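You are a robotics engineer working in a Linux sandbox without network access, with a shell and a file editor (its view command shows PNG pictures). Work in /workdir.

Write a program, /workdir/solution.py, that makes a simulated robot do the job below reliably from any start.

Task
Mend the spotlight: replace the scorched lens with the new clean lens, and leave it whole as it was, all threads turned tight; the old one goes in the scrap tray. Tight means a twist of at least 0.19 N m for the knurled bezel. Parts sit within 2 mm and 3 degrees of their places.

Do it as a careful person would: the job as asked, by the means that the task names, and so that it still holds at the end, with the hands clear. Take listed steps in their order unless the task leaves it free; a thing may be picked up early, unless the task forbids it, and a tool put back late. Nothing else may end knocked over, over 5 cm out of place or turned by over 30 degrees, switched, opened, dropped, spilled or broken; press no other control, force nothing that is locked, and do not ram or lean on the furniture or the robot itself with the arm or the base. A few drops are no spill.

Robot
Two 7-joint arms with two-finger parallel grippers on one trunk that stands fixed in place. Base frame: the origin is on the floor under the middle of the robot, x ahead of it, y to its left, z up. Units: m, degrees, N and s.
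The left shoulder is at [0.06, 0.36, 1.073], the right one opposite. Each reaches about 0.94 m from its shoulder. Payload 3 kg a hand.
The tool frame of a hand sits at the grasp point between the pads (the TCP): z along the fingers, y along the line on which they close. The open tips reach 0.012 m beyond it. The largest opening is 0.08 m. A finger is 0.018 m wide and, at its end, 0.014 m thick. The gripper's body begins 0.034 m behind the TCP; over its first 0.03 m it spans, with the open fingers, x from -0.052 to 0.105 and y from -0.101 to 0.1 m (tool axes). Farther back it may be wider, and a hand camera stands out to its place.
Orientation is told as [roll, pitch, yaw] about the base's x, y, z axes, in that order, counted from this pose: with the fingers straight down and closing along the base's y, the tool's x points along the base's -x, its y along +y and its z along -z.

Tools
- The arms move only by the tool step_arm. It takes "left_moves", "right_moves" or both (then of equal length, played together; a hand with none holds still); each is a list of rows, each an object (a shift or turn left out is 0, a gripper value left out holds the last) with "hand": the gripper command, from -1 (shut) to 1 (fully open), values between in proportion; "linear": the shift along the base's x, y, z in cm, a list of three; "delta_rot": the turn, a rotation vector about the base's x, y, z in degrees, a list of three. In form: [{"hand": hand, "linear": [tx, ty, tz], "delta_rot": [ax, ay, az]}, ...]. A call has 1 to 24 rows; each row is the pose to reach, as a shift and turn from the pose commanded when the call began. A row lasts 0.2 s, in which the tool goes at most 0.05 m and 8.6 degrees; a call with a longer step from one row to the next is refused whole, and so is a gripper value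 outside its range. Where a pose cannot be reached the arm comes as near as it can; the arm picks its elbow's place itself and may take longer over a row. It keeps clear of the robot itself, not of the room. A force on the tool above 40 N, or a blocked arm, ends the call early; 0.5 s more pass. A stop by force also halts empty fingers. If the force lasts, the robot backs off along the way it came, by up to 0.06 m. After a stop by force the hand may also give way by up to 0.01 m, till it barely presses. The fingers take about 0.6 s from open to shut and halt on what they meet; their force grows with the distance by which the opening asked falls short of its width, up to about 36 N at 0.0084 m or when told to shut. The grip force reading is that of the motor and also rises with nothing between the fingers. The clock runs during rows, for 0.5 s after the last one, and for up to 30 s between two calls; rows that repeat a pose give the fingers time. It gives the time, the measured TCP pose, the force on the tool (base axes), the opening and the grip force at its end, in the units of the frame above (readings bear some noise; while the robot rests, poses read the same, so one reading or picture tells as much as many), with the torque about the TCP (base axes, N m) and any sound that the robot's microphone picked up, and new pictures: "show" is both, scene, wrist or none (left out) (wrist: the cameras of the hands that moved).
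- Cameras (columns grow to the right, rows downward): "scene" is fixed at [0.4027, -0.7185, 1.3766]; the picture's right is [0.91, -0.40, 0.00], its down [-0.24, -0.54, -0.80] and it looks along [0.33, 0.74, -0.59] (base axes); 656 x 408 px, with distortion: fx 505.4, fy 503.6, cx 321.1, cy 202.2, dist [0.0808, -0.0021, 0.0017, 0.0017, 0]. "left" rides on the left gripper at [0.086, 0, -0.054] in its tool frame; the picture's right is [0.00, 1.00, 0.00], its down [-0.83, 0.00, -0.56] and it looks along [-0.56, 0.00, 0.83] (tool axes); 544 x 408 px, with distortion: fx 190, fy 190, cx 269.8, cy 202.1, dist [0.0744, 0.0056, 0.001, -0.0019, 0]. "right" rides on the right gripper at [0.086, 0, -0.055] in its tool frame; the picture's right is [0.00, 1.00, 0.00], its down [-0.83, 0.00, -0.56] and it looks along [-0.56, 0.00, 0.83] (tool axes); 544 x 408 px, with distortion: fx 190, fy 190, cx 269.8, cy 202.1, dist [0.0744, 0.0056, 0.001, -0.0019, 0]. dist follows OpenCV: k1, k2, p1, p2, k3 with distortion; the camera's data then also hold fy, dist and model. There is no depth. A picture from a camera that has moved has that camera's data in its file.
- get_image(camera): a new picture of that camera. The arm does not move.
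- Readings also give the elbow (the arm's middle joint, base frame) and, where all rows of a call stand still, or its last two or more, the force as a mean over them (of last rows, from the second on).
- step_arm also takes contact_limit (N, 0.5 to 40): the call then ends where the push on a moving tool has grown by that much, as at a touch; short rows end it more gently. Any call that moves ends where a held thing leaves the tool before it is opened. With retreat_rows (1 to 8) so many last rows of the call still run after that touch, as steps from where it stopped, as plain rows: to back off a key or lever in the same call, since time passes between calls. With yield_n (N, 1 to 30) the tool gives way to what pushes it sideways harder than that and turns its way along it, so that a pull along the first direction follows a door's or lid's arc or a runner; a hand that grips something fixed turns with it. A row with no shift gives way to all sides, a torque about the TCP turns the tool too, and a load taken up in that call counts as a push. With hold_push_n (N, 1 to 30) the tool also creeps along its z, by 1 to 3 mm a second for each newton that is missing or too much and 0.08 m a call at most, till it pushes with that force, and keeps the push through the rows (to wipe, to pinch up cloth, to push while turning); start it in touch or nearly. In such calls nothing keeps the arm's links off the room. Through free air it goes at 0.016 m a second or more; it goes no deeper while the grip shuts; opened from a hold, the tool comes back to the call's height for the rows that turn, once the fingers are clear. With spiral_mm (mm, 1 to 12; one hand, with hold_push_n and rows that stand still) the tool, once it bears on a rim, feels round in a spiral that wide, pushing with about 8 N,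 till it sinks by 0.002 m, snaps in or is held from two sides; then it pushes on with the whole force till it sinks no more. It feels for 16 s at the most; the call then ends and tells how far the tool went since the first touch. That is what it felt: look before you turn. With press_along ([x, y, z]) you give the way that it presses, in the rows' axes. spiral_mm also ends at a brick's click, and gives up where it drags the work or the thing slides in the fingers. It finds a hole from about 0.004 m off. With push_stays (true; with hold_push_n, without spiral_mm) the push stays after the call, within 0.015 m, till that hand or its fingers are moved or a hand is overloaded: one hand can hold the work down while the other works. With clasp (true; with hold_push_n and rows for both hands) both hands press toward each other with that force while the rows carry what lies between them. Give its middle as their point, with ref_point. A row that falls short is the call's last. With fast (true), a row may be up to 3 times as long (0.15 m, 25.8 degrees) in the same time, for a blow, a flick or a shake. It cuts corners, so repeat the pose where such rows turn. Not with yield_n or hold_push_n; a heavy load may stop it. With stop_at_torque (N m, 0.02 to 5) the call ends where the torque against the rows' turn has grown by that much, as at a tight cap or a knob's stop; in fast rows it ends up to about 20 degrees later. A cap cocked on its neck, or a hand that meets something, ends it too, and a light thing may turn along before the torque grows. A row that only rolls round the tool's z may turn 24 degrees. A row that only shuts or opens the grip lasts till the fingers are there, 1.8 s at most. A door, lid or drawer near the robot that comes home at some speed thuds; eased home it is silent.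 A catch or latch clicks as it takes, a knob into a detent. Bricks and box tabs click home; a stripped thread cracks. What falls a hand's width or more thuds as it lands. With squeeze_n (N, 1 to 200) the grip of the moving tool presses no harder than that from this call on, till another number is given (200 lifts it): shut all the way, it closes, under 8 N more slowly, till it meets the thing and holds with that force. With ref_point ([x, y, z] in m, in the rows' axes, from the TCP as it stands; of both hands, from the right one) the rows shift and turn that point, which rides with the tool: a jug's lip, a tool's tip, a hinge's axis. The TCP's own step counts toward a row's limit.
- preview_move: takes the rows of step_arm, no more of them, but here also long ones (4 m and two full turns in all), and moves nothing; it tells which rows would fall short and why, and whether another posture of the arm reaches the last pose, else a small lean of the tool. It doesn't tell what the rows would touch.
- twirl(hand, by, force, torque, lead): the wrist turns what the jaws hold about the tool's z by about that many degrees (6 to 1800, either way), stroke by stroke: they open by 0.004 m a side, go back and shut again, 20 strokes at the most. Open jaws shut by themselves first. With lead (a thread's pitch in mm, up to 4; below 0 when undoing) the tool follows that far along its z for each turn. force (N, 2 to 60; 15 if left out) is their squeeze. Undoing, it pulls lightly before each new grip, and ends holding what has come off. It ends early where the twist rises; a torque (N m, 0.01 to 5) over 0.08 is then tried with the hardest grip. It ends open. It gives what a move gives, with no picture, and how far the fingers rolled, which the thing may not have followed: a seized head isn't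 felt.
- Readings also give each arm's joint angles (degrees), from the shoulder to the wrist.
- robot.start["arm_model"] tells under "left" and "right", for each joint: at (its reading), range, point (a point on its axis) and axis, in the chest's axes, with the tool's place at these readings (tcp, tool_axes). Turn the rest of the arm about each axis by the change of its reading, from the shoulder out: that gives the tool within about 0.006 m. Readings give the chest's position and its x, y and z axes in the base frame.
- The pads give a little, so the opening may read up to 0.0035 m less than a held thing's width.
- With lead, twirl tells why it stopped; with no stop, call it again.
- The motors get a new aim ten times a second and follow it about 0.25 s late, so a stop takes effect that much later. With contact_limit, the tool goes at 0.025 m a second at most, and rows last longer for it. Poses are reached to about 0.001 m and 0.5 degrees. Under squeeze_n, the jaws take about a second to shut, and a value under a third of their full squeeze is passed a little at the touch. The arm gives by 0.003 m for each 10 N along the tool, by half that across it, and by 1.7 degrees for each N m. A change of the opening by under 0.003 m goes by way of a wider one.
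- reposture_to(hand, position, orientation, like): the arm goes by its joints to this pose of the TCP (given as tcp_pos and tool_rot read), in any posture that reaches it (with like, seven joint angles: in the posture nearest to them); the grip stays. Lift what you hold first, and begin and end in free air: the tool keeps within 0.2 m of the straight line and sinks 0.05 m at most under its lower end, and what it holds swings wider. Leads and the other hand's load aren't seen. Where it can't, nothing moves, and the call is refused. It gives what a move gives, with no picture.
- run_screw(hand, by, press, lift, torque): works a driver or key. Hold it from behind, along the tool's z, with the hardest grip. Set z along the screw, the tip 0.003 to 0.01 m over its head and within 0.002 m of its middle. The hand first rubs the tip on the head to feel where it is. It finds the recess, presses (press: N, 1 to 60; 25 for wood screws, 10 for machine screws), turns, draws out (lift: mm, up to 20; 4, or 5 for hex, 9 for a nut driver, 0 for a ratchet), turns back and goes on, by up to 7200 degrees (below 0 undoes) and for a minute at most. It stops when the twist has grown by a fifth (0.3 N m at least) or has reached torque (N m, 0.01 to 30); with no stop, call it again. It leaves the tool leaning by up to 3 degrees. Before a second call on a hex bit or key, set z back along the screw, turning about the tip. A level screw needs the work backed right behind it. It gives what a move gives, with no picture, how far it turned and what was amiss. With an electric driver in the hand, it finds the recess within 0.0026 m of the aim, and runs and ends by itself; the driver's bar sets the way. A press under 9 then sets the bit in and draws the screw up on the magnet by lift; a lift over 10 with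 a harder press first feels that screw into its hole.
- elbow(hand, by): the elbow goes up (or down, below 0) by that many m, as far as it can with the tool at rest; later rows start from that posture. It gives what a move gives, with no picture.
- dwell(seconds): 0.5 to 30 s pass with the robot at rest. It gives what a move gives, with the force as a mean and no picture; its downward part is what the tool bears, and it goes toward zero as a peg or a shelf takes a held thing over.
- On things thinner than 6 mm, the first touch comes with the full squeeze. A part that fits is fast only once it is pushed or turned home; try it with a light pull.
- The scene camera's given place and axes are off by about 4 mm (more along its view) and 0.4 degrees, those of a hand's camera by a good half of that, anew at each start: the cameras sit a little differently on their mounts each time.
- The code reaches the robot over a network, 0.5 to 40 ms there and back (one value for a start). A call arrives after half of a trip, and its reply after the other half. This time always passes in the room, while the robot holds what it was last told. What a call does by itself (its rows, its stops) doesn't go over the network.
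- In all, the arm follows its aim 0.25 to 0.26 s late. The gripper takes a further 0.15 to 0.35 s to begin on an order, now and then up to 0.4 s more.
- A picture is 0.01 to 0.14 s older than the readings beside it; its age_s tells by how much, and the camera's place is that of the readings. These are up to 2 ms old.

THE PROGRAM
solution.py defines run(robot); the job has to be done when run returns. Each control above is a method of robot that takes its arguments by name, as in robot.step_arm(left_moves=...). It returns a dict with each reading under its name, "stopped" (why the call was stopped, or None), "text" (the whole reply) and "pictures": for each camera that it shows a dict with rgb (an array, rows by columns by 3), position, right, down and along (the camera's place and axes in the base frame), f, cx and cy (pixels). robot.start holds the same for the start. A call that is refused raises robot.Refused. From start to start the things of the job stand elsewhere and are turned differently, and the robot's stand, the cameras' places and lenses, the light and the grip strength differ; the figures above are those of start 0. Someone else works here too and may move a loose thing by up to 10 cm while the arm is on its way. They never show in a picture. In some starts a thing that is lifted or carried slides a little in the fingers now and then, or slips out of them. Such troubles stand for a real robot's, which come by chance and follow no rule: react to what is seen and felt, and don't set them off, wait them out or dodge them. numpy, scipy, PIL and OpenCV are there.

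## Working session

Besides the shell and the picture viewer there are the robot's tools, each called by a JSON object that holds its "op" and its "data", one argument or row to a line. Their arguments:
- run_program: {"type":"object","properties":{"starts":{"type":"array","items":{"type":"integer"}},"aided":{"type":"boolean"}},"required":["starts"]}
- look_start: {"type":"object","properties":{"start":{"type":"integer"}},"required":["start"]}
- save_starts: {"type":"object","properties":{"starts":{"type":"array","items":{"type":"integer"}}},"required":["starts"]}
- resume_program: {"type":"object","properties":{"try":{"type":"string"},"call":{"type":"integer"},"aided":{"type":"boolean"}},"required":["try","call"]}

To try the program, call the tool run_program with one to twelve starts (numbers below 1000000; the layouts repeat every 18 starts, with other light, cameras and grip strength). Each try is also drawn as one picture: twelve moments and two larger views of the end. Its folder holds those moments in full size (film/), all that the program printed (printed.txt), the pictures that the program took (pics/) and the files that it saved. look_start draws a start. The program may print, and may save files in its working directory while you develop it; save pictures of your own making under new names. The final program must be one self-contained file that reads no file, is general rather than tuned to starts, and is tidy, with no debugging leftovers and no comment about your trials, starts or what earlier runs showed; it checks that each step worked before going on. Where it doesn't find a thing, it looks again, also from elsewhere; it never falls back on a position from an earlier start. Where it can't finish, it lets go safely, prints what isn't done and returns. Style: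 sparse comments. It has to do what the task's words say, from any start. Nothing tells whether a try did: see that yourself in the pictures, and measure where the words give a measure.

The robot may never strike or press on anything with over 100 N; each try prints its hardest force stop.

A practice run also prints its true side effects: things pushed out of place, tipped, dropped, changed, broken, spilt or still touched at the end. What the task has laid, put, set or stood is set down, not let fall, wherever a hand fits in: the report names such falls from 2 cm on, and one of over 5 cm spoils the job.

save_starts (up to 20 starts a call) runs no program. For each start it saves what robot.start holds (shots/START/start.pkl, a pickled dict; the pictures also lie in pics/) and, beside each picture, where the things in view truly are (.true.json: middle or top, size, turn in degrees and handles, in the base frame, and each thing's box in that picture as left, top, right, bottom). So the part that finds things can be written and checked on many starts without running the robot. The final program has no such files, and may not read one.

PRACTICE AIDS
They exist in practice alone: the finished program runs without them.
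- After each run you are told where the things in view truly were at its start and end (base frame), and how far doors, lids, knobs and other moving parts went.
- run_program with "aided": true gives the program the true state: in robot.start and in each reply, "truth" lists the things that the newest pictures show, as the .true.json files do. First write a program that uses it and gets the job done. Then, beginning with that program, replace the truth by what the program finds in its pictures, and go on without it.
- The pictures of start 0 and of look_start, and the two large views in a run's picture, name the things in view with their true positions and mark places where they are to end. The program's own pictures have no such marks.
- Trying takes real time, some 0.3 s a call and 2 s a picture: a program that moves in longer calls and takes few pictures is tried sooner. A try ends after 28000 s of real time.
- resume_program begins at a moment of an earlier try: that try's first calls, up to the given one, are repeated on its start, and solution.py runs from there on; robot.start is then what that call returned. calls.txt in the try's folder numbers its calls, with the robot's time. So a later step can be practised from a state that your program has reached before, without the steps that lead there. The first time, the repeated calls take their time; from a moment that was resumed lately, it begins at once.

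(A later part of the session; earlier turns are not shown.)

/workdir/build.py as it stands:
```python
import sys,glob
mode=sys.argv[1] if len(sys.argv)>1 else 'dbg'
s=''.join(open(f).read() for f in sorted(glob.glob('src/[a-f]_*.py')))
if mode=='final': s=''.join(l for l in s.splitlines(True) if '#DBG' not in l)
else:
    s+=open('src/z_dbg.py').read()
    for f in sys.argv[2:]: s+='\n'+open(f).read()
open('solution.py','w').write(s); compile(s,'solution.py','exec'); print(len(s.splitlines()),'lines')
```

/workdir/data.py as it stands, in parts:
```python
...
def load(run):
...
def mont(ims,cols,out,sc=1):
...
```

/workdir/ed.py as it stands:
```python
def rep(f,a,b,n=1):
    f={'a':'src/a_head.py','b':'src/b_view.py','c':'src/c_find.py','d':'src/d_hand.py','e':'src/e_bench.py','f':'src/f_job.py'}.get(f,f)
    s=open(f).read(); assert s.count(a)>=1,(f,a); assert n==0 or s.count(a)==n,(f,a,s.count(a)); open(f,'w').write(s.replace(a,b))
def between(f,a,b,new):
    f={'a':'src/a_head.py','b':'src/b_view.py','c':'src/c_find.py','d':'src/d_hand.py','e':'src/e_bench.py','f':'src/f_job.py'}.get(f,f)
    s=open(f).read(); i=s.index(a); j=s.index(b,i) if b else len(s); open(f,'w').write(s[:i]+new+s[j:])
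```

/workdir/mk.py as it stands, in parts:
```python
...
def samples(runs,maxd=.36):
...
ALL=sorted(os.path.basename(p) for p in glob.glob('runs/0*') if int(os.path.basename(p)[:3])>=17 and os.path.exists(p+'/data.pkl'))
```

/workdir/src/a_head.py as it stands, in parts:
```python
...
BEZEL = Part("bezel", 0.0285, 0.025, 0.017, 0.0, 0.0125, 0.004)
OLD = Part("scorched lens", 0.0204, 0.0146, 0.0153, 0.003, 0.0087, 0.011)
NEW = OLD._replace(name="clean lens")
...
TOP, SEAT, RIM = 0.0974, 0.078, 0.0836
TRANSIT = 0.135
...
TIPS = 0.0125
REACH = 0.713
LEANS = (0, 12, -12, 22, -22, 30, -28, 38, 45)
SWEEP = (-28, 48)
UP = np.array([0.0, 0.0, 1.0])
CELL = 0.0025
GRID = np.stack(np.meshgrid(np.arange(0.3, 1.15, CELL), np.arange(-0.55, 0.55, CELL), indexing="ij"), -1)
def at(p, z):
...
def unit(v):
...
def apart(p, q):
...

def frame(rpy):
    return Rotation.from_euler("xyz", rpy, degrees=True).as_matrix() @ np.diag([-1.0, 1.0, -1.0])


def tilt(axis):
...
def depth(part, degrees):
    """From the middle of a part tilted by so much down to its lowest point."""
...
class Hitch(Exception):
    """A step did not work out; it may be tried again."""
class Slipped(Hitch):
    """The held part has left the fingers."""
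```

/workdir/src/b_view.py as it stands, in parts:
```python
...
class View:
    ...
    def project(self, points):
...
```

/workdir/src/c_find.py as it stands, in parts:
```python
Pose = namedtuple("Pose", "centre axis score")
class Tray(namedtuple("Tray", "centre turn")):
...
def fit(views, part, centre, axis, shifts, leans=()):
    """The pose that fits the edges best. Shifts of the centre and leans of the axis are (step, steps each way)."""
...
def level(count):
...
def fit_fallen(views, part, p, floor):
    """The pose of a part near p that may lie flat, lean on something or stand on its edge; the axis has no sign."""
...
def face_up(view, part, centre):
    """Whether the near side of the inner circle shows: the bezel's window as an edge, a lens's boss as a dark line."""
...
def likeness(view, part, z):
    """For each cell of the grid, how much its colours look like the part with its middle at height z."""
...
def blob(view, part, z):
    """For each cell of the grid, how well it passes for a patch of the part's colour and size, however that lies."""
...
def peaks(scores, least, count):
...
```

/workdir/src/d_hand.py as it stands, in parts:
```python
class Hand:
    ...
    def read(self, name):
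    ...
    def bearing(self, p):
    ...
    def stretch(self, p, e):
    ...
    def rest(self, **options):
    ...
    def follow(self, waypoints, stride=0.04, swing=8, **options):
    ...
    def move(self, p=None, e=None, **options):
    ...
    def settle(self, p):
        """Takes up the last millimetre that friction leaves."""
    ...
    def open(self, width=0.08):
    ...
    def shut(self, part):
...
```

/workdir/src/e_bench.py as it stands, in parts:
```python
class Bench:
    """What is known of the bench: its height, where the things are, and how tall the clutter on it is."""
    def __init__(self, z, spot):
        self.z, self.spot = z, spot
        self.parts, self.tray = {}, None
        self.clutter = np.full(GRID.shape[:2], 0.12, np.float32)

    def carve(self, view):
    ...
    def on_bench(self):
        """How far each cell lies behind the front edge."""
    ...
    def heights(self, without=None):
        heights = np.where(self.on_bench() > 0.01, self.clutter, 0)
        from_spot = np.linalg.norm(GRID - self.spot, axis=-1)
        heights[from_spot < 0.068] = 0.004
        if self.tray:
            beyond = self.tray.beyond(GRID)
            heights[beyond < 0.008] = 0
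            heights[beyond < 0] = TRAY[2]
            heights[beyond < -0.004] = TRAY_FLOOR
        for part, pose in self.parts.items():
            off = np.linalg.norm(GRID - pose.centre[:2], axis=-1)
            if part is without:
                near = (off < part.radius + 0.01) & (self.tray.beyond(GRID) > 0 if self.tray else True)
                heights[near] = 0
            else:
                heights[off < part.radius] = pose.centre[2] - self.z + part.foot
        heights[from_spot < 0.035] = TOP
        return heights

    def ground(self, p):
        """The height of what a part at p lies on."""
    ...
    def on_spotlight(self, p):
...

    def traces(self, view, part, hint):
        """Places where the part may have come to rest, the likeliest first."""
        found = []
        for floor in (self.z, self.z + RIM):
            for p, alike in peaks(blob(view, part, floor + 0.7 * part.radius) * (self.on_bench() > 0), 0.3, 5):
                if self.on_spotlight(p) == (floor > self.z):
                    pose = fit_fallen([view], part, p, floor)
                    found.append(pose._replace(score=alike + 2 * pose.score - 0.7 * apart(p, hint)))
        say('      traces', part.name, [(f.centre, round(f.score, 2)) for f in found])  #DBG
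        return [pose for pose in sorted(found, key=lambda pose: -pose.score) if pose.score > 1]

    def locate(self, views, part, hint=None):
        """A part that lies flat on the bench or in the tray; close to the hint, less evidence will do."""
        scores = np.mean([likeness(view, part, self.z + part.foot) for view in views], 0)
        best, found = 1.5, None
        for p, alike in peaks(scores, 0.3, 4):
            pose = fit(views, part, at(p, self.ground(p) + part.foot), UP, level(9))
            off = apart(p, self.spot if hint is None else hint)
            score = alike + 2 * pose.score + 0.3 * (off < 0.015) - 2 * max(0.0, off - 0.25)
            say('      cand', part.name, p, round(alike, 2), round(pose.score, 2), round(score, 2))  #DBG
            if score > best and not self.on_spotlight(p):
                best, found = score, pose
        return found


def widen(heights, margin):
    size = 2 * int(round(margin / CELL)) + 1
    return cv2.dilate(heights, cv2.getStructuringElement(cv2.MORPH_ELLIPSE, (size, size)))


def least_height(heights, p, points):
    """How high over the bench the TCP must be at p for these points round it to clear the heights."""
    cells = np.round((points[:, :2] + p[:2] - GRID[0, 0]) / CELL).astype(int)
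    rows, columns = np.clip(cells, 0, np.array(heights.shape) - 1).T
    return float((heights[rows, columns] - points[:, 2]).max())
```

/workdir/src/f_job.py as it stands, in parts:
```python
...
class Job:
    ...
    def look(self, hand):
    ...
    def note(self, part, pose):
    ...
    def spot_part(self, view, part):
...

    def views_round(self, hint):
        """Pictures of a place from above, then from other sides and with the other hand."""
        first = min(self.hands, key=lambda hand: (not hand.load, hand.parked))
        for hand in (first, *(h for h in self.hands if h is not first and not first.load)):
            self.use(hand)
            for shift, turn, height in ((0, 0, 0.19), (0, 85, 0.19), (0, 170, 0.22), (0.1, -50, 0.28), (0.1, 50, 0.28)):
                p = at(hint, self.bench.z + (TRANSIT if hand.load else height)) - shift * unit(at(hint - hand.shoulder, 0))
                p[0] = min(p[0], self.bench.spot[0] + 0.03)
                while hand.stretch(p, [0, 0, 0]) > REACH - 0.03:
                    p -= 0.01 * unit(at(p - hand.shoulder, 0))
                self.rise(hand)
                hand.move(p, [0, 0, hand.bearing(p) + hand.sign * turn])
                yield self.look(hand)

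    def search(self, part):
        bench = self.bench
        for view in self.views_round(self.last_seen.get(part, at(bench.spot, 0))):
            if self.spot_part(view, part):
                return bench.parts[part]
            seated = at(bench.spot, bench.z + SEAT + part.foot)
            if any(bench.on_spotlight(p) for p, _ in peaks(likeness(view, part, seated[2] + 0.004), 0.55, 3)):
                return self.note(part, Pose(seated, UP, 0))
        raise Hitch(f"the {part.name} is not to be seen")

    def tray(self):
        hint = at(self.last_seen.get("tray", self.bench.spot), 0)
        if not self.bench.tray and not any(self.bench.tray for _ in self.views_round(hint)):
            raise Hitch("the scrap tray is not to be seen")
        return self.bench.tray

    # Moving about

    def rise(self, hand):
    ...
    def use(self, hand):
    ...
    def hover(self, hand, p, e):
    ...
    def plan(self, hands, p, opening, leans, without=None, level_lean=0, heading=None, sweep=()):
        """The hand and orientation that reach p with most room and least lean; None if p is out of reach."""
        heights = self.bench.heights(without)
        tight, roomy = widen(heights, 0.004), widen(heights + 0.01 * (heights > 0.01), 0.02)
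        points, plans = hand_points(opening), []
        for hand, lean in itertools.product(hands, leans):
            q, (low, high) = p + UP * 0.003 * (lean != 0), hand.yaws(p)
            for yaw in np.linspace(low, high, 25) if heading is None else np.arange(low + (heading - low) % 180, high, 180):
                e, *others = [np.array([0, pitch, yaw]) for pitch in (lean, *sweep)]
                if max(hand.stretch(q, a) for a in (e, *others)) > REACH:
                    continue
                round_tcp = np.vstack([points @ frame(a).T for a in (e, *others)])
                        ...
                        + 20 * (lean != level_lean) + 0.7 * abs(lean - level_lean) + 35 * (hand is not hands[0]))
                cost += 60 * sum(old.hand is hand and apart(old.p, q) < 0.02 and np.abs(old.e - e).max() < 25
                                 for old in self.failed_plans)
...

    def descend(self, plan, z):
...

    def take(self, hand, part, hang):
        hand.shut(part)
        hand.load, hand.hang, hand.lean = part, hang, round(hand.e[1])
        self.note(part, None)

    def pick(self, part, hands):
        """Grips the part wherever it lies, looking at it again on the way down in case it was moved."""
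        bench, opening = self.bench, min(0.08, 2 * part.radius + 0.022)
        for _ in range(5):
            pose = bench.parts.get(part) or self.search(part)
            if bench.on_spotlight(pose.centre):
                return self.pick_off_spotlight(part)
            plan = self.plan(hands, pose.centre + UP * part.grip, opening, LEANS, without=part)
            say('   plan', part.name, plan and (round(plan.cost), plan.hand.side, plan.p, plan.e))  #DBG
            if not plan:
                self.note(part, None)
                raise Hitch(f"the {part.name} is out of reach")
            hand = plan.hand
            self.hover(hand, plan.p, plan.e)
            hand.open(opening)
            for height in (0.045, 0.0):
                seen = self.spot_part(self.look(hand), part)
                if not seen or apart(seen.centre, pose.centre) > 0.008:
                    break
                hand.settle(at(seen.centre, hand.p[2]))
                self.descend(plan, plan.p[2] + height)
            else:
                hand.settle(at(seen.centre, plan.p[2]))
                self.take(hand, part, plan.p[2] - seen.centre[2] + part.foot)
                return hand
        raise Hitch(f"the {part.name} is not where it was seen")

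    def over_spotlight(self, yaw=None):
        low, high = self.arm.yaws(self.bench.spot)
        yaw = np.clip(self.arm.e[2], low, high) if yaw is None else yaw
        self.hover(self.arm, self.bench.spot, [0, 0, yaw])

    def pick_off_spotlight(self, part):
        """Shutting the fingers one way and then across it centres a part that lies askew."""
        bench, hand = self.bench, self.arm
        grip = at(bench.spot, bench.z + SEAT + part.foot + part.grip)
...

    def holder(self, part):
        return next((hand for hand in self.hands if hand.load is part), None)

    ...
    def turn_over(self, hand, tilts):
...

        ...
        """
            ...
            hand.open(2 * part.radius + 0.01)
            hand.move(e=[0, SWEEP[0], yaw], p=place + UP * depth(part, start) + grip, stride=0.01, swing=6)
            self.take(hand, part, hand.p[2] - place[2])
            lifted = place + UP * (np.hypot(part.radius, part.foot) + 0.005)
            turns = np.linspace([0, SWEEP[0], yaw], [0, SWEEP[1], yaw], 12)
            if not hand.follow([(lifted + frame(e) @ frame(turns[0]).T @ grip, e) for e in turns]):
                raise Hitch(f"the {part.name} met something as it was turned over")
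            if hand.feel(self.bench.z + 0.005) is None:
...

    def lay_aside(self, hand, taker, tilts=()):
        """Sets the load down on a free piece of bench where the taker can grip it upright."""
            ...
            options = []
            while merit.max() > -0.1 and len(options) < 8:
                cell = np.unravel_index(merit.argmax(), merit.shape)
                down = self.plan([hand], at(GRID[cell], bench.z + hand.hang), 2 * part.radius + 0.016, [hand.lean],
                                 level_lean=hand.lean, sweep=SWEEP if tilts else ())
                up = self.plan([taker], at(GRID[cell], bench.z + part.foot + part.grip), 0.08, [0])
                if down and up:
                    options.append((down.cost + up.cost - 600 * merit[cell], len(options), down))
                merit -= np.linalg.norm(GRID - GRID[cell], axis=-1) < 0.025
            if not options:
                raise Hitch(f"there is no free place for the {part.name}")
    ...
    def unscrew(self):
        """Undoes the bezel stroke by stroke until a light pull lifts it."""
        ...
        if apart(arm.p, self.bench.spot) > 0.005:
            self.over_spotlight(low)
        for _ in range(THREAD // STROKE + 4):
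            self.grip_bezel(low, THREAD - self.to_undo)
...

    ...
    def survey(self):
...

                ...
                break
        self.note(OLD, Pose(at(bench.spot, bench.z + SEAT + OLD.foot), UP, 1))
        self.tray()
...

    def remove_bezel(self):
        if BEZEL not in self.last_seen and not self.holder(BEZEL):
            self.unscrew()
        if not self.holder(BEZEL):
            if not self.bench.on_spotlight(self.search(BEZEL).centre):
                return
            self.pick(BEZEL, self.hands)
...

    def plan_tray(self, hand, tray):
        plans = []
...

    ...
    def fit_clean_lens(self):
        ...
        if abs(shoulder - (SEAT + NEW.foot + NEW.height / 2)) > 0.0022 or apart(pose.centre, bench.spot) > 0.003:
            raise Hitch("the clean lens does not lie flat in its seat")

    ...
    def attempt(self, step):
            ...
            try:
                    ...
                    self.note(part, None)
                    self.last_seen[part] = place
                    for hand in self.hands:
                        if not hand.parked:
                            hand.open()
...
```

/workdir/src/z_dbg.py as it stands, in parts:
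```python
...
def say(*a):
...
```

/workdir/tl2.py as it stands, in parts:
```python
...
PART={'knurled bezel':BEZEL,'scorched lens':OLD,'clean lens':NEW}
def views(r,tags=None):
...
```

```bash
cd /workdir && cat > t17.py <<'EOF'
from mk import *
O=sum([pickle.load(open(f'/workdir/tmp/lo{k}.pkl','rb')) for k in (0,1)],[])
bad=[o for o in O if o[2]=='scorc' and (o[3]<15 or o[3]>165) and (o[6] is None or o[10]<1.7)]
ims=[];ms=[]
for o in bad:
    print(o)
    r=o[0][:3]+'_start'+o[0][3:]
    d=views(r,[o[1]])[0]; c=np.array(d['T']['scorched lens']['centre']); v=d['v']; u=v.project(c); half=55; oo=np.clip((u-half).astype(int),0,[544-2*half,408-2*half])
    crop=lambda a: cv2.resize(a[oo[1]:oo[1]+2*half,oo[0]:oo[0]+2*half],(160,160),interpolation=cv2.INTER_CUBIC)
    ims.append(cv2.convertScaleAbs(crop(d['pic']['rgb']),alpha=1.3)); ms.append(crop(np.dstack([v.masks[OLD],v.masks['bare'],v.masks[BEZEL]])*255))
n=len(ims); mont(ims+ms,n,'tmp/a.png')
EOF
python t17.py
```

```text
['02044', 94, 'scorc', 180, np.float64(0.18), 0, 0.11, 0.92, 2.1, False, 1.23, 2.8, False]
['02044', 99, 'scorc', 180, np.float64(0.126), 0, 0.16, 1.04, 5.5, False, 1.28, 2.2, False]
['02046', 125, 'scorc', 0, np.float64(0.126), 12, 0.68, 1.63, 1.8, True, 1.65, 1.6, True]
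['02046', 130, 'scorc', 0, np.float64(0.059), 12, 0.3, 0.96, 1.2, True, 0.99, 0.8, True]
['02046', 145, 'scorc', 7, np.float64(0.179), 0, None]
['02046', 147, 'scorc', 7, np.float64(0.209), 0, 0.48, 1.62, 4.6, True, 1.69, 3.9, True]
['02161', 400, 'scorc', 180, np.float64(0.057), 0, 0.07, 0.97, 3.2, False, 1.11, 0.5, False]
['02161', 430, 'scorc', 0, np.float64(0.211), 0, 0.25, 1.52, 1.1, True, 1.51, 1.4, True]
['01939', 96, 'scorc', 0, np.float64(0.07), 0, 0.28, 1.41, 0.8, True, 1.51, 0.1, True]
['02047', 119, 'scorc', 180, np.float64(0.057), 0, 0.22, 1.2, 3.6, False, 1.4, 1.7, False]
['02160', 322, 'scorc', 0, np.float64(0.181), 0, 0.41, 1.45, 4.1, True, 1.48, 8.1, True]
['02160', 327, 'scorc', 0, np.float64(0.126), 0, 0.45, 1.55, 0.8, True, 1.67, 0.4, True]
['02160', 356, 'scorc', 180, np.float64(0.181), 0, 0.61, 1.49, 7.2, True, 1.69, 1.2, False]
```

View /workdir/tmp/a.png

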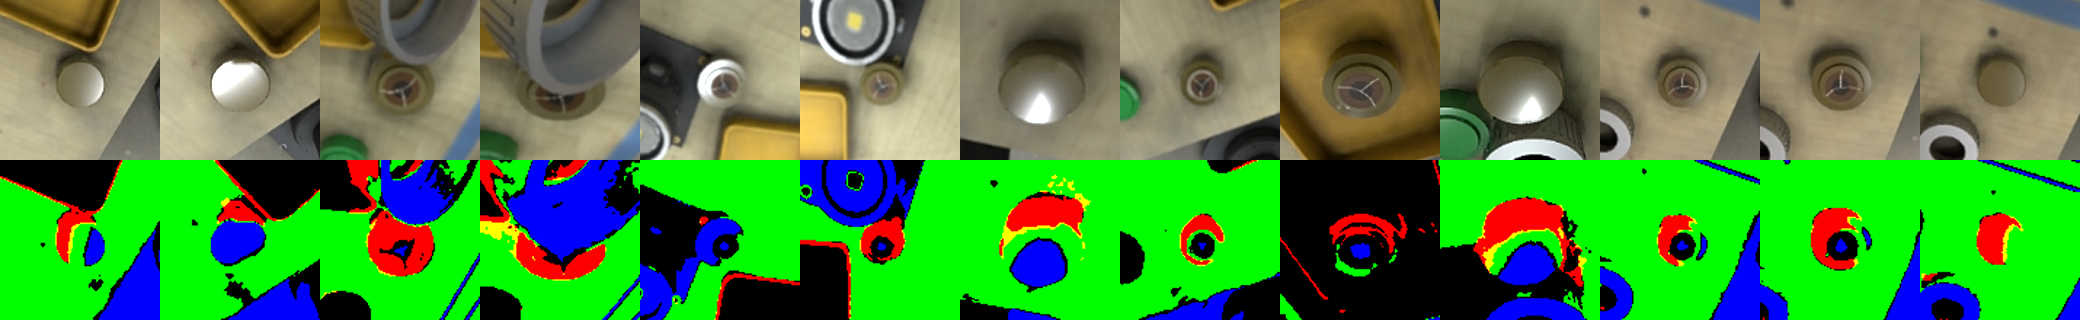

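```bash
cd /workdir && cat > t18.py <<'EOF'
from mk import *
import sys
out=[]; rng=np.random.default_rng(0)
for r in [x for x in ALL if x[:3] in('019','020','021')][int(sys.argv[1])::2]:
    D=load(r); t=[x for x in D[2]['truth'] if x['name']=='knurled bezel'][0]; bench=Bench(.74,np.array(t['centre'][:2]))
    for r_,d,v,part,t,c,dist,T in samples([r],.30):
        if c[2]>.8 or apart(c,d['tcp'])>.03 or 15<t['tilt']<165: continue
        if 'scrap tray' in T: bench.tray=Tray(np.array(T['scrap tray']['centre'][:2]),np.radians(T['scrap tray']['yaw']))
        def sc(p):
            s=[fit([v],q,at(p,bench.ground(p)+part.foot),UP,level(9)) for q in (part,part._replace(inner=0))]
            return [x.score for x in s]+[1000*apart(x.centre,c) for x in s]
        out.append((part.name,True,t['tilt']>90,sc(c+rng.normal(0,.003,3)),r,d['tag']))
        for k in range(2):
            p=c+rng.uniform(-.09,.09,3)
            if all(apart(p,T[n]['centre'])>.03 for n in PART if n in T): out.append((part.name,False,False,sc(p),r,d['tag'],p))
pickle.dump(out,open(f'tmp/lo{sys.argv[1]}b.pkl','wb'))
EOF
(OMP_NUM_THREADS=1 python t18.py 0 & OMP_NUM_THREADS=1 python t18.py 1; wait) 2>&1 | tail; python - <<'EOF'
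import pickle,numpy as np,collections
np.set_printoptions(precision=2,suppress=True)
O=sum([pickle.load(open(f'/workdir/tmp/lo{k}b.pkl','rb')) for k in (0,1)],[])
G=collections.defaultdict(list)
for o in O: G[o[:3]].append(o[3])
for k in sorted(G):
    a=np.array(G[k]); q=(0,5,50) if k[1] else (50,95,100)
    print(k,len(a),'ring',np.percentile(a[:,0],q),'free',np.percentile(a[:,1],q),'err',a[:,2:].max(0) if k[1] else '')
EOF
```

```text
('bezel', False, False) 129 ring [0.05 0.13 0.22] free [0.06 0.16 0.23] err 
('bezel', True, False) 51 ring [0.53 0.54 0.61] free [0.34 0.41 0.52] err [1.55 2.12]
('bezel', True, True) 23 ring [0.29 0.34 0.4 ] free [0.34 0.35 0.51] err [5.3  3.99]
('clean lens', False, False) 175 ring [0.07 0.13 0.22] free [0.07 0.17 0.26] err 
('clean lens', True, False) 72 ring [0.42 0.51 0.62] free [0.47 0.6  0.71] err [3.15 2.37]
('clean lens', True, True) 31 ring [0.4  0.41 0.55] free [0.45 0.46 0.73] err [3.25 2.49]
('scorched lens', False, False) 123 ring [0.07 0.18 0.25] free [0.08 0.2  0.3 ] err 
('scorched lens', True, False) 40 ring [0.18 0.32 0.45] free [0.19 0.34 0.51] err [4.66 8.09]
('scorched lens', True, True) 31 ring [0.25 0.27 0.33] free [0.31 0.33 0.46] err [7.15 5.1 ]
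```

```bash
cd /workdir && cp -r src keep/src_v1b && cat > tmp/e1.py <<'EOF'
import sys; sys.path.insert(0,'.')
from ed import *
rep('a','''def frame(rpy):''','''def cell(points):
    cells = np.round((points[..., :2] - GRID[0, 0]) / CELL).astype(int)
    return tuple(np.clip(cells, 0, np.array(GRID.shape[:2]) - 1).T)


def frame(rpy):''')
between('e','''    cells = np.round((points[:, :2] + p[:2]''',None,'''    return float((heights[cell(points + p)] - points[:, 2]).max())
''')
rep('e','''        self.parts, self.tray = {}, None
''','''        self.parts, self.tray = {}, None
        self.fallen = set()
''')
rep('e','''        heights[from_spot < 0.035] = TOP
''','''        lifted_off = without in self.parts and self.on_spotlight(self.parts[without].centre)
        heights[from_spot < 0.035] = RIM if lifted_off else TOP
''')
between('e','    def traces(','def widen(','''    def locate(self, views, part, hint=None):
        """A part that lies flat on the bench or in the tray; at the hint, less evidence will do."""
        scores = np.mean([likeness(view, part, self.z + part.foot) for view in views], 0)
        shape = part._replace(inner=0) if part in self.fallen else part
        best, found = 1.5, None
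        for p, alike in peaks(scores, 0.3, 4) + ([] if hint is None else [(hint, scores[cell(hint)])]):
            pose = fit(views, shape, at(p, self.ground(p) + part.foot), UP, level(9))
            off = apart(pose.centre, self.spot if hint is None else hint)
            score = alike + 2 * pose.score + 0.8 * (off < 0.012) - 2 * max(0.0, off - 0.25)
            say('      cand', part.name, p, round(alike, 2), round(pose.score, 2), round(score, 2))  #DBG
            if score > best and not self.on_spotlight(p):
                best, found = score, pose
        return found

    def leads(self, view, part, hint):
        """Places where a fallen part may have come to rest, the likeliest first."""
        found = []
        for floor in (self.z, self.z + RIM):
            for p, alike in peaks(blob(view, part, floor + 0.7 * part.radius) * (self.on_bench() > 0), 0.3, 5):
                if self.on_spotlight(p) == (floor > self.z) and p[0] < self.spot[0] + 0.2:
                    pose = fit_fallen([view], part, p, floor)
                    found.append(pose._replace(score=alike + 2 * pose.score - 0.7 * apart(p, hint)))
        say('      leads', part.name, [(f.centre, round(f.score, 2)) for f in found])  #DBG
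        return [pose for pose in sorted(found, key=lambda pose: -pose.score) if pose.score > 1.2]

    def inspect(self, views, part, p):
        """How a fallen part lies near p, from views all round it; None if it is not there."""
        aloft = self.on_spotlight(p)
        centre, axis, score = fit_fallen(views, part, p, self.z + RIM if aloft else self.ground(p))
        alike = np.mean([blob(view, part, centre[2])[cell(centre)] for view in views])
        say('      inspect', part.name, centre, round(tilt(axis)), round(score, 2), round(alike, 2))  #DBG
        if score < 0.3 or alike < 0.2:
            return None
        axis = UP if abs(axis[2]) > 0.93 else axis * np.copysign(1, axis[2])
        if aloft:
            centre[2] = max(centre[2] - 0.004, self.z + RIM + TIPS + 0.0015 - part.grip)
        elif axis is UP or tilt(axis) > 80:
            centre[2] = self.ground(centre) + depth(part, tilt(axis))
        return Pose(centre, axis, score)


''')

between('f','    def views_round(','    def tray(','''    def views_round(self, hint):
        """Pictures of a place from above, then from other sides and with the other hand."""
        hands = [hand for hand in self.hands if hand.load] or self.hands
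        for hand in sorted(hands, key=lambda hand: apart(hand.shoulder, hint) + 0.15 * hand.parked):
            for shift, turn, height in ((0, 0, 0.19), (0, 85, 0.19), (0, 170, 0.22), (0.1, -50, 0.28), (0.1, 50, 0.28)):
                p = at(hint, self.bench.z + (TRANSIT if hand.load else height)) - shift * unit(at(hint - hand.shoulder, 0))
                p[0] = min(p[0], self.bench.spot[0] + 0.03)
                while hand.stretch(p, [0, 0, 0]) > REACH - 0.03:
                    p -= 0.01 * unit(at(p - hand.shoulder, 0))
                self.use(hand)
                self.rise(hand)
                hand.move(p, [0, 0, hand.bearing(p) + hand.sign * turn])
                yield self.look(hand)

    def search(self, part):
        """Looks round for the part; if it may have fallen, each lead is looked at from three sides."""
        bench, followed = self.bench, []
        hint = self.last_seen.get(part, at(bench.spot, 0))
        for view in self.views_round(hint):
            pose = bench.locate([view], part, hint)
            if part in bench.fallen:
                leads, pose = [pose] if pose else [], None
                for lead in leads + bench.leads(view, part, hint)[:2]:
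                    if not pose and all(apart(lead.centre, p) > 0.02 for p in followed):
                        followed.append(lead.centre)
                        pose = bench.inspect(list(itertools.islice(self.views_round(lead.centre), 3)), part, lead.centre)
            if self.note(part, pose):
                return pose
        bench.fallen.add(part)
        raise Hitch(f"the {part.name} is not to be seen")

''')
rep('f','''                cost += 60 * sum(''','''                # Fingers that point along the forearm leave the arm's posture unsteady.
                cost += 150 * max(0, max(frame(a)[:, 2] @ unit(at(q - hand.shoulder, 0)) for a in (e, *others)) - 0.5)
                cost += 60 * sum(''')
between('f','    def take(','    def holder(','''    def take(self, hand, part, hang):
        self.note(part, None)
        hand.shut(part)
        hand.load, hand.hang, hand.lean = part, hang, round(hand.e[1])

    def close_in(self, plan, part):
        """Lowers the hand round a part, looking twice in case it was moved; the closer view, or None if it was."""
        hand = plan.hand
        for height in (0.045, 0.0):
            view = self.look(hand)
            seen = self.spot_part(view, part)
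            if not seen or apart(seen.centre, plan.p) > 0.008:
                return None
            hand.settle(at(seen.centre, hand.p[2]))
            self.descend(plan, plan.p[2] + height)
        hand.settle(at(seen.centre, plan.p[2]))
        return view

    def pick(self, part, hands):
        """Grips the part wherever it lies; one that has fallen is first laid flat and face up."""
        bench, opening = self.bench, min(0.08, 2 * part.radius + 0.022)
        for _ in range(8):
            pose = bench.parts.get(part) or self.search(part)
            degrees = tilt(pose.axis)
            heading = np.degrees(np.arctan2(pose.axis[1], pose.axis[0])) if degrees else None
            grip = pose.centre + UP * (0.004 if degrees > 45 else part.grip)
            plan = self.plan(hands, grip, opening, LEANS, without=part, heading=heading)
            say('   plan', part.name, round(degrees), plan and (round(plan.cost), plan.hand.side, plan.p, plan.e))  #DBG
            if not plan:
                self.note(part, None)
                raise Hitch(f"the {part.name} is out of reach")
            hand, view = plan.hand, None
            self.hover(hand, plan.p, plan.e)
            hand.open(opening)
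            if degrees or bench.on_spotlight(pose.centre):
                hand.settle(at(plan.p, hand.p[2]))
                self.descend(plan, plan.p[2])
                hand.settle(plan.p)
            elif not (view := self.close_in(plan, part)):
                continue
            centre = bench.parts[part].centre
            self.take(hand, part, plan.p[2] - centre[2] + depth(part, degrees))
            if part not in bench.fallen or (part is OLD and view):
                return hand
            tilts = (90,) if degrees > 66 else ()
            if view and not hand.lean:
                if face_up(view, part, centre):
                    bench.fallen.remove(part)
                    return hand
                tilts = (180, 90)
            say('   right it', part.name, tilts)  #DBG
            self.lay_aside(hand, hands[0], tilts)
            self.note(part, None)
        raise Hitch(f"the {part.name} cannot be picked up")

''')
rep('f','''            self.over_spotlight(low)
''','''            self.hover(arm, self.bench.spot, [0, 0, low])
''')
rep('f','''            hand.move(e=[0, SWEEP[0], yaw], p=place + UP * depth(part, start) + grip, stride=0.01, swing=6)
''','''            hand.move(place + UP * depth(part, start) + grip, [0, SWEEP[0], yaw], stride=0.005, swing=4, contact_limit=6)
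''')
rep('f','''            if not hand.follow([(lifted + frame(e) @ frame(turns[0]).T @ grip, e) for e in turns]):
''','''            if not hand.follow([(lifted + frame(e) @ frame(turns[0]).T @ grip, e) for e in turns], contact_limit=6):
''')
rep('f','''len(options) < 8:''','''len(options) < (30 if tilts else 8):''')
rep('f','''                cell = np.unravel_index(merit.argmax(), merit.shape)
                down = self.plan([hand], at(GRID[cell], bench.z + hand.hang), 2 * part.radius + 0.016, [hand.lean],
                                 level_lean=hand.lean, sweep=SWEEP if tilts else ())
                up = self.plan([taker], at(GRID[cell], bench.z + part.foot + part.grip), 0.08, [0])
                if down and up:
                    options.append((down.cost + up.cost - 600 * merit[cell], len(options), down))
                merit -= np.linalg.norm(GRID - GRID[cell], axis=-1) < 0.025
''','''                p = GRID[np.unravel_index(merit.argmax(), merit.shape)]
                down = self.plan([hand], at(p, bench.z + hand.hang), 2 * part.radius + 0.016, [hand.lean],
                                 level_lean=hand.lean, sweep=SWEEP if tilts else ())
                up = self.plan([taker], at(p, bench.z + part.foot + part.grip), 0.08, [0])
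                if down and up:
                    options.append((down.cost + up.cost - 600 * merit.max(), len(options), down))
                merit -= np.linalg.norm(GRID - p, axis=-1) < 0.025
''')
between('f','    def remove_bezel(','    def plan_tray(','''    def remove_bezel(self):
        if BEZEL not in self.last_seen and not self.holder(BEZEL):
            self.unscrew()
        self.lay_aside(self.holder(BEZEL) or self.pick(BEZEL, self.hands), self.arm)

''')
rep('f','''            raise Hitch("the clean lens does not lie flat in its seat")''','''            bench.fallen.add(NEW)
            raise Hitch("the clean lens does not lie flat in its seat")''')
rep('f','''                    self.last_seen[part] = place
''','''                    self.last_seen[part] = place
                    self.bench.fallen.add(part)
''')
rep('f',"self.note(OLD, Pose(at(bench.spot, bench.z + SEAT + OLD.foot), UP, 1))","self.note(OLD, Pose(at(bench.spot, bench.z + SEAT + OLD.foot), UP, 0))")
EOF
python tmp/e1.py && python build.py && python -V && grep -n "over_spotlight\|traces\|cell\b" src/*.py
```

```text
1180 lines
Python 3.13.15
src/a_head.py:49:def cell(points):
src/c_find.py:72:    """For each cell of the grid, how much its colours look like the part with its middle at height z."""
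src/c_find.py:83:    """For each cell of the grid, how well it passes for a patch of the part's colour and size, however that lies."""
src/e_bench.py:25:        """How far each cell lies behind the front edge."""
src/e_bench.py:64:        for p, alike in peaks(scores, 0.3, 4) + ([] if hint is None else [(hint, scores[cell(hint)])]):
src/e_bench.py:88:        alike = np.mean([blob(view, part, centre[2])[cell(centre)] for view in views])
src/e_bench.py:107:    return float((heights[cell(points + p)] - points[:, 2]).max())
```

```bash
cd /workdir && cat > tmp/e2.py <<'EOF'
import sys; sys.path.insert(0,'.')
from ed import *
rep('e','pose.centre[2] - self.z + part.foot\n','pose.centre[2] - self.z + depth(part, tilt(pose.axis))\n')
rep('f','''        self.note(part, None)
        hand.shut(part)
''','''        self.note(part, None)
        self.last_seen[part] = hand.p.copy()
        hand.shut(part)
''')
EOF
python tmp/e2.py; cat > x_inject.py <<'EOF'

_carry = Job.carry
STATE = {}
def carry(self, hand, p, e):
    part, bench = hand.load, self.bench
    if 'rng' not in STATE:
        rng = STATE['rng'] = np.random.default_rng(int(abs(hand.robot.start['left_tcp_pos'][0]) * 1e6))
        STATE['todo'] = {BEZEL: [rng.choice(['way', 'edge', 'flip', 'back']), 'seat'], OLD: [rng.choice(['way', 'rim', 'trayrim'])], NEW: [rng.choice(['way', 'edge', 'flip']), 'rim']}
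        say('INJECT plan', {k.name: v for k, v in STATE['todo'].items()})
    rng, todo = STATE['rng'], STATE['todo'][part]
    to_spot = bench.on_spotlight(p)
    kind = todo[0] if todo and not STATE.get('busy') and part not in bench.fallen else None
    if kind in ('seat', 'rim') and not (to_spot or part is OLD): kind = None
    if kind in ('edge', 'flip') and hand.lean: kind = None
    if not kind: return _carry(self, hand, p, e)
    todo.pop(0); STATE['busy'] = True
    try:
        a = rng.uniform(100, 260); way = np.array([np.cos(np.radians(a)), np.sin(np.radians(a))])
        if kind in ('edge', 'flip'):
            self.lay_aside(hand, hand, (0,) if kind == 'edge' else (0, 90))
            place = at(hand.p[:2] + way * 0.06, 0.85)
        else:
            if kind == 'way':
                far = p if not to_spot else hand.p
                q = at(bench.spot + (far[:2] - bench.spot) * max(0.075 / apart(far, bench.spot), rng.uniform(0.4, 1)), bench.z + TOP + hand.hang)
            elif kind == 'trayrim':
                q = at(bench.tray.centre + unit(bench.spot - bench.tray.centre) * 0.055, bench.z + 0.04 + hand.hang)
            else:
                q = at(bench.spot + way * (rng.uniform(0.003, 0.022) if kind == 'rim' else rng.uniform(0, 0.008)), bench.z + TOP + hand.hang)
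            _carry(self, hand, q, np.array([0, hand.lean, hand.e[2]]))
            hand.open(); hand.rest(); place = hand.read('tcp_pos')
    finally:
        STATE['busy'] = False
    say('INJECT', part.name, kind, place)
    raise Slipped(part, place)
Job.carry = carry
EOF
python build.py dbg x_inject.py
```

```text
1218 lines
```

{"op": "run_program", "data": {
  "starts": [62,63,64,65],
  "aided": true
}}

```text
start 62: the program ran to its end; ended at 355 s after 211 calls; force stops 0; side effects: none; picture: runs/022_start62/film.png
truly, at the start (base frame, m): clean lens middle [0.712, 0.087, 0.749], turned -4.0 degrees; knurled bezel middle [0.765, -0.01, 0.825], turned -90.0 degrees; scorched lens middle [0.765, -0.01, 0.827], turned -90.0 degrees; scrap top [0.653, -0.132, 0.744], turned -86.0 degrees; red tape gun middle [0.734, 0.256, 0.769], turned 2.0 degrees; glow paint jar middle [0.67, 0.38, 0.767], turned -90.0 degrees; red plug middle [0.585, -0.359, 0.746], turned -90.0 degrees; yellow plug middle [0.629, -0.302, 0.746], turned -90.0 degrees; cobweb pack middle [0.77, 0.38, 0.758], turned -2.0 degrees; blue plug middle [0.673, -0.314, 0.746], turned -90.0 degrees; green plug middle [0.717, -0.352, 0.746], turned -90.0 degrees; scrap tray middle [0.653, -0.132, 0.752], turned -86.0 degrees; marking tape roll middle [0.87, 0.38, 0.752], turned 0.0 degrees; wall kit carton right bottom flap middle [0.63, 0.52, 0.744], turned to -0.0 degrees (shut 90.0, open 0.0); wall kit carton right wall middle [0.715, 0.52, 0.744], turned to 2.0 degrees (shut 90.0, open 0.0); wall kit carton back bottom flap middle [0.626, 0.55, 0.751], turned to 0.0 degrees (shut 90.0, open 0.0)
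truly, at the end (base frame, m): clean lens middle [0.712, 0.087, 0.749], turned -4.0 degrees; knurled bezel middle [0.634, 0.031, 0.753], turned 29.0 degrees; scorched lens middle [0.603, 0.118, 0.749], turned -164.0 degrees; scrap top [0.653, -0.132, 0.744], turned -86.0 degrees; red plug middle [0.585, -0.359, 0.746], turned -90.0 degrees; wall kit carton back bottom flap middle [0.626, 0.55, 0.751], turned to 0.0 degrees (shut 90.0, open 0.0); wall kit carton right bottom flap middle [0.63, 0.52, 0.744], turned to -0.0 degrees (shut 90.0, open 0.0); glow paint jar middle [0.67, 0.38, 0.767], turned -90.0 degrees; yellow plug middle [0.629, -0.302, 0.746], turned -90.0 degrees; blue plug middle [0.673, -0.314, 0.746], turned -90.0 degrees; wall kit carton right wall middle [0.715, 0.52, 0.744], turned to 2.0 degrees (shut 90.0, open 0.0); wall kit carton back wall middle [0.715, 0.55, 0.751], turned to 178.0 degrees (shut 90.0, open 0.0); green plug middle [0.717, -0.352, 0.746], turned -90.0 degrees
truly, parts that move: wall kit carton right bottom flap turns from 90 (shut) to 0 (open) degrees: -0 at the start, -0 to -0 on the way, -0 at the end; wall kit carton right wall turns from 90 (shut) to 0 (open) degrees: 2 at the start, 2 to 2 on the way, 2 at the end; wall kit carton back bottom flap turns from 90 (shut) to 0 (open) degrees: 0 at the start, 0 to 0 on the way, 0 at the end; wall kit carton back wall turns from 90 (shut) to 0 (open) degrees: 178 at the start, 178 to 178 on the way, 178 at the end; wall kit carton right top flap turns from 90 (shut) to 0 (open) degrees: -0 at the start, -0 to -0 on the way, -0 at the end
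Stopped: the scorched lens did not come down where it should. Not done: put the scorched lens in the scrap tray; put the clean lens in; screw the bezel on tight; see that the scorched lens is still in the tray.

start 63: the program ran to its end; ended at 464 s after 288 calls; force stops 0; side effects: none; picture: runs/022_start63/film.png
truly, at the start (base frame, m): clean lens middle [0.583, -0.069, 0.749], turned 173.0 degrees; knurled bezel middle [0.765, -0.11, 0.825], turned -90.0 degrees; scorched lens middle [0.765, -0.11, 0.827], turned -90.0 degrees; scrap top [0.625, -0.186, 0.744], turned -76.0 degrees; yellow plug middle [0.629, -0.402, 0.746], turned -90.0 degrees; red plug middle [0.585, -0.459, 0.746], turned -90.0 degrees; scrap tray middle [0.625, -0.186, 0.752], turned -76.0 degrees; blue plug middle [0.673, -0.414, 0.746], turned -90.0 degrees; green plug middle [0.717, -0.452, 0.746], turned -90.0 degrees; red tape gun middle [0.734, 0.156, 0.769], turned 2.0 degrees; glow paint jar middle [0.67, 0.28, 0.767], turned -90.0 degrees; cobweb pack middle [0.77, 0.28, 0.758], turned -2.0 degrees
truly, at the end (base frame, m): clean lens middle [0.923, -0.042, 0.749], turned 130.0 degrees; knurled bezel middle [0.675, -0.03, 0.753], turned -20.0 degrees; scorched lens middle [0.626, -0.187, 0.753], turned -137.0 degrees; scrap top [0.625, -0.186, 0.744], turned -76.0 degrees; red plug middle [0.585, -0.459, 0.746], turned -90.0 degrees; wall kit carton back bottom flap middle [0.626, 0.45, 0.751], turned to 0.0 degrees (shut 90.0, open 0.0); yellow plug middle [0.629, -0.402, 0.746], turned -90.0 degrees; wall kit carton right bottom flap middle [0.63, 0.42, 0.744], turned to -0.0 degrees (shut 90.0, open 0.0); blue plug middle [0.673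, -0.414, 0.746], turned -90.0 degrees; wall kit carton front bottom flap middle [0.626, 0.6, 0.742], turned to 0.0 degrees (shut 90.0, open 0.0); wall kit carton left bottom flap middle [0.63, 0.63, 0.748], turned to 0.0 degrees (shut 90.0, open 0.0); glow paint jar middle [0.67, 0.28, 0.767], turned -90.0 degrees; wall kit carton back wall middle [0.715, 0.45, 0.751], turned to 178.0 degrees (shut 90.0, open 0.0); green plug middle [0.717, -0.452, 0.746], turned -90.0 degrees; wall kit carton right wall middle [0.715, 0.42, 0.744], turned to 2.0 degrees (shut 90.0, open 0.0)
truly, parts that move: wall kit carton right bottom flap turns from 90 (shut) to 0 (open) degrees: -0 at the start, -0 to -0 on the way, -0 at the end; wall kit carton right wall turns from 90 (shut) to 0 (open) degrees: 2 at the start, 2 to 2 on the way, 2 at the end; wall kit carton back bottom flap turns from 90 (shut) to 0 (open) degrees: 0 at the start, 0 to 0 on the way, 0 at the end; wall kit carton back wall turns from 90 (shut) to 0 (open) degrees: 178 at the start, 178 to 178 on the way, 178 at the end; wall kit carton front bottom flap turns from 90 (shut) to 0 (open) degrees: 0 at the start, 0 to 0 on the way, 0 at the end; wall kit carton left bottom flap turns from 90 (shut) to 0 (open) degrees: 0 at the start, 0 to 0 on the way, 0 at the end; wall kit carton right top flap turns from 90 (shut) to 0 (open) degrees: -0 at the start, -0 to -0 on the way, -0 at the end
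Stopped: the clean lens is out of reach. Not done: put the clean lens in; screw the bezel on tight; see that the scorched lens is still in the tray.

start 64: the program ran to its end; ended at 398 s after 233 calls; force stops 1, the hardest at 40 N; side effects: ps lens old was dropped, not set down; picture: runs/022_start64/film.png
truly, at the start (base frame, m): clean lens middle [0.775, 0.097, 0.749], turned 23.0 degrees; knurled bezel middle [0.765, -0.01, 0.825], turned -90.0 degrees; scorched lens middle [0.765, -0.01, 0.827], turned -90.0 degrees; scrap top [0.639, 0.035, 0.744], turned -166.0 degrees; glow paint jar middle [0.67, 0.38, 0.767], turned -90.0 degrees; red tape gun middle [0.734, 0.256, 0.769], turned 2.0 degrees; scrap tray middle [0.639, 0.035, 0.752], turned -166.0 degrees; yellow plug middle [0.629, -0.302, 0.746], turned -90.0 degrees; blue plug middle [0.673, -0.314, 0.746], turned -90.0 degrees; red plug middle [0.585, -0.359, 0.746], turned -90.0 degrees; cobweb pack middle [0.77, 0.38, 0.758], turned -2.0 degrees; green plug middle [0.717, -0.352, 0.746], turned -90.0 degrees; wall kit carton right bottom flap middle [0.63, 0.52, 0.744], turned to -0.0 degrees (shut 90.0, open 0.0); wall kit carton back bottom flap middle [0.626, 0.55, 0.751], turned to 0.0 degrees (shut 90.0, open 0.0); wall kit carton right wall middle [0.715, 0.52, 0.744], turned to 2.0 degrees (shut 90.0, open 0.0)
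truly, at the end (base frame, m): clean lens middle [0.775, 0.097, 0.749], turned 23.0 degrees; knurled bezel middle [0.8, -0.126, 0.753], turned 83.0 degrees; scorched lens middle [0.652, 0.029, 0.753], turned -90.0 degrees; scrap top [0.645, 0.035, 0.744], turned -166.0 degrees; red plug middle [0.585, -0.359, 0.746], turned -90.0 degrees; wall kit carton back bottom flap middle [0.626, 0.55, 0.751], turned to 0.0 degrees (shut 90.0, open 0.0); wall kit carton right bottom flap middle [0.63, 0.52, 0.744], turned to -0.0 degrees (shut 90.0, open 0.0); glow paint jar middle [0.67, 0.38, 0.767], turned -90.0 degrees; yellow plug middle [0.629, -0.302, 0.746], turned -90.0 degrees; blue plug middle [0.673, -0.314, 0.746], turned -90.0 degrees; wall kit carton right wall middle [0.715, 0.52, 0.744], turned to 2.0 degrees (shut 90.0, open 0.0); wall kit carton back wall middle [0.715, 0.55, 0.751], turned to 178.0 degrees (shut 90.0, open 0.0); green plug middle [0.717, -0.352, 0.746], turned -90.0 degrees
truly, parts that move: wall kit carton right bottom flap turns from 90 (shut) to 0 (open) degrees: -0 at the start, -0 to -0 on the way, -0 at the end; wall kit carton back bottom flap turns from 90 (shut) to 0 (open) degrees: 0 at the start, 0 to 0 on the way, 0 at the end; wall kit carton right wall turns from 90 (shut) to 0 (open) degrees: 2 at the start, 2 to 2 on the way, 2 at the end; wall kit carton back wall turns from 90 (shut) to 0 (open) degrees: 178 at the start, 178 to 178 on the way, 178 at the end; wall kit carton front bottom flap turns from 90 (shut) to 0 (open) degrees: 0 at the start, 0 to 0 on the way, 0 at the end
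Stopped: the left hand met something on its way down. Not done: put the scorched lens in the scrap tray; put the clean lens in; screw the bezel on tight; see that the scorched lens is still in the tray.

start 65: the program ran to its end; ended at 500 s after 289 calls; force stops 0; side effects: none; picture: runs/022_start65/film.png
truly, at the start (base frame, m): clean lens middle [0.633, 0.155, 0.749], turned -176.0 degrees; knurled bezel middle [0.765, 0.09, 0.825], turned -90.0 degrees; scorched lens middle [0.765, 0.09, 0.827], turned -90.0 degrees; scrap top [0.64, 0.0, 0.744], turned -104.0 degrees; blue plug middle [0.673, -0.214, 0.746], turned -90.0 degrees; yellow plug middle [0.629, -0.202, 0.746], turned -90.0 degrees; red plug middle [0.585, -0.259, 0.746], turned -90.0 degrees; green plug middle [0.717, -0.252, 0.746], turned -90.0 degrees; glow paint jar middle [0.67, 0.48, 0.767], turned -90.0 degrees; red tape gun middle [0.734, 0.356, 0.769], turned 2.0 degrees; scrap tray middle [0.64, 0.0, 0.752], turned -104.0 degrees; cobweb pack middle [0.77, 0.48, 0.758], turned -2.0 degrees
truly, at the end (base frame, m): clean lens middle [0.633, 0.155, 0.749], turned -176.0 degrees; knurled bezel middle [0.751, 0.202, 0.753], turned -27.0 degrees; scorched lens middle [0.634, 0.012, 0.753], turned 55.0 degrees; scrap top [0.643, 0.003, 0.744], turned -104.0 degrees; glow paint jar middle [0.67, 0.48, 0.767], turned -90.0 degrees; red plug middle [0.585, -0.259, 0.746], turned -90.0 degrees; yellow plug middle [0.629, -0.202, 0.746], turned -90.0 degrees
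truly, parts that move: wall kit carton right top flap turns from 90 (shut) to 0 (open) degrees: -0 at the start, -0 to -0 on the way, -0 at the end; wall kit carton right wall turns from 90 (shut) to 0 (open) degrees: 2 at the start, 2 to 2 on the way, 2 at the end; wall kit carton right bottom flap turns from 90 (shut) to 0 (open) degrees: -0 at the start, -0 to -0 on the way, -0 at the end; wall kit carton back top flap turns from 90 (shut) to 0 (open) degrees: 0 at the start, 0 to 0 on the way, 0 at the end; wall kit carton back wall turns from 90 (shut) to 0 (open) degrees: 178 at the start, 178 to 178 on the way, 178 at the end
Stopped: the left hand met something on its way down. Not done: put the scorched lens in the scrap tray; put the clean lens in; screw the bezel on tight; see that the scorched lens is still in the tray.
```

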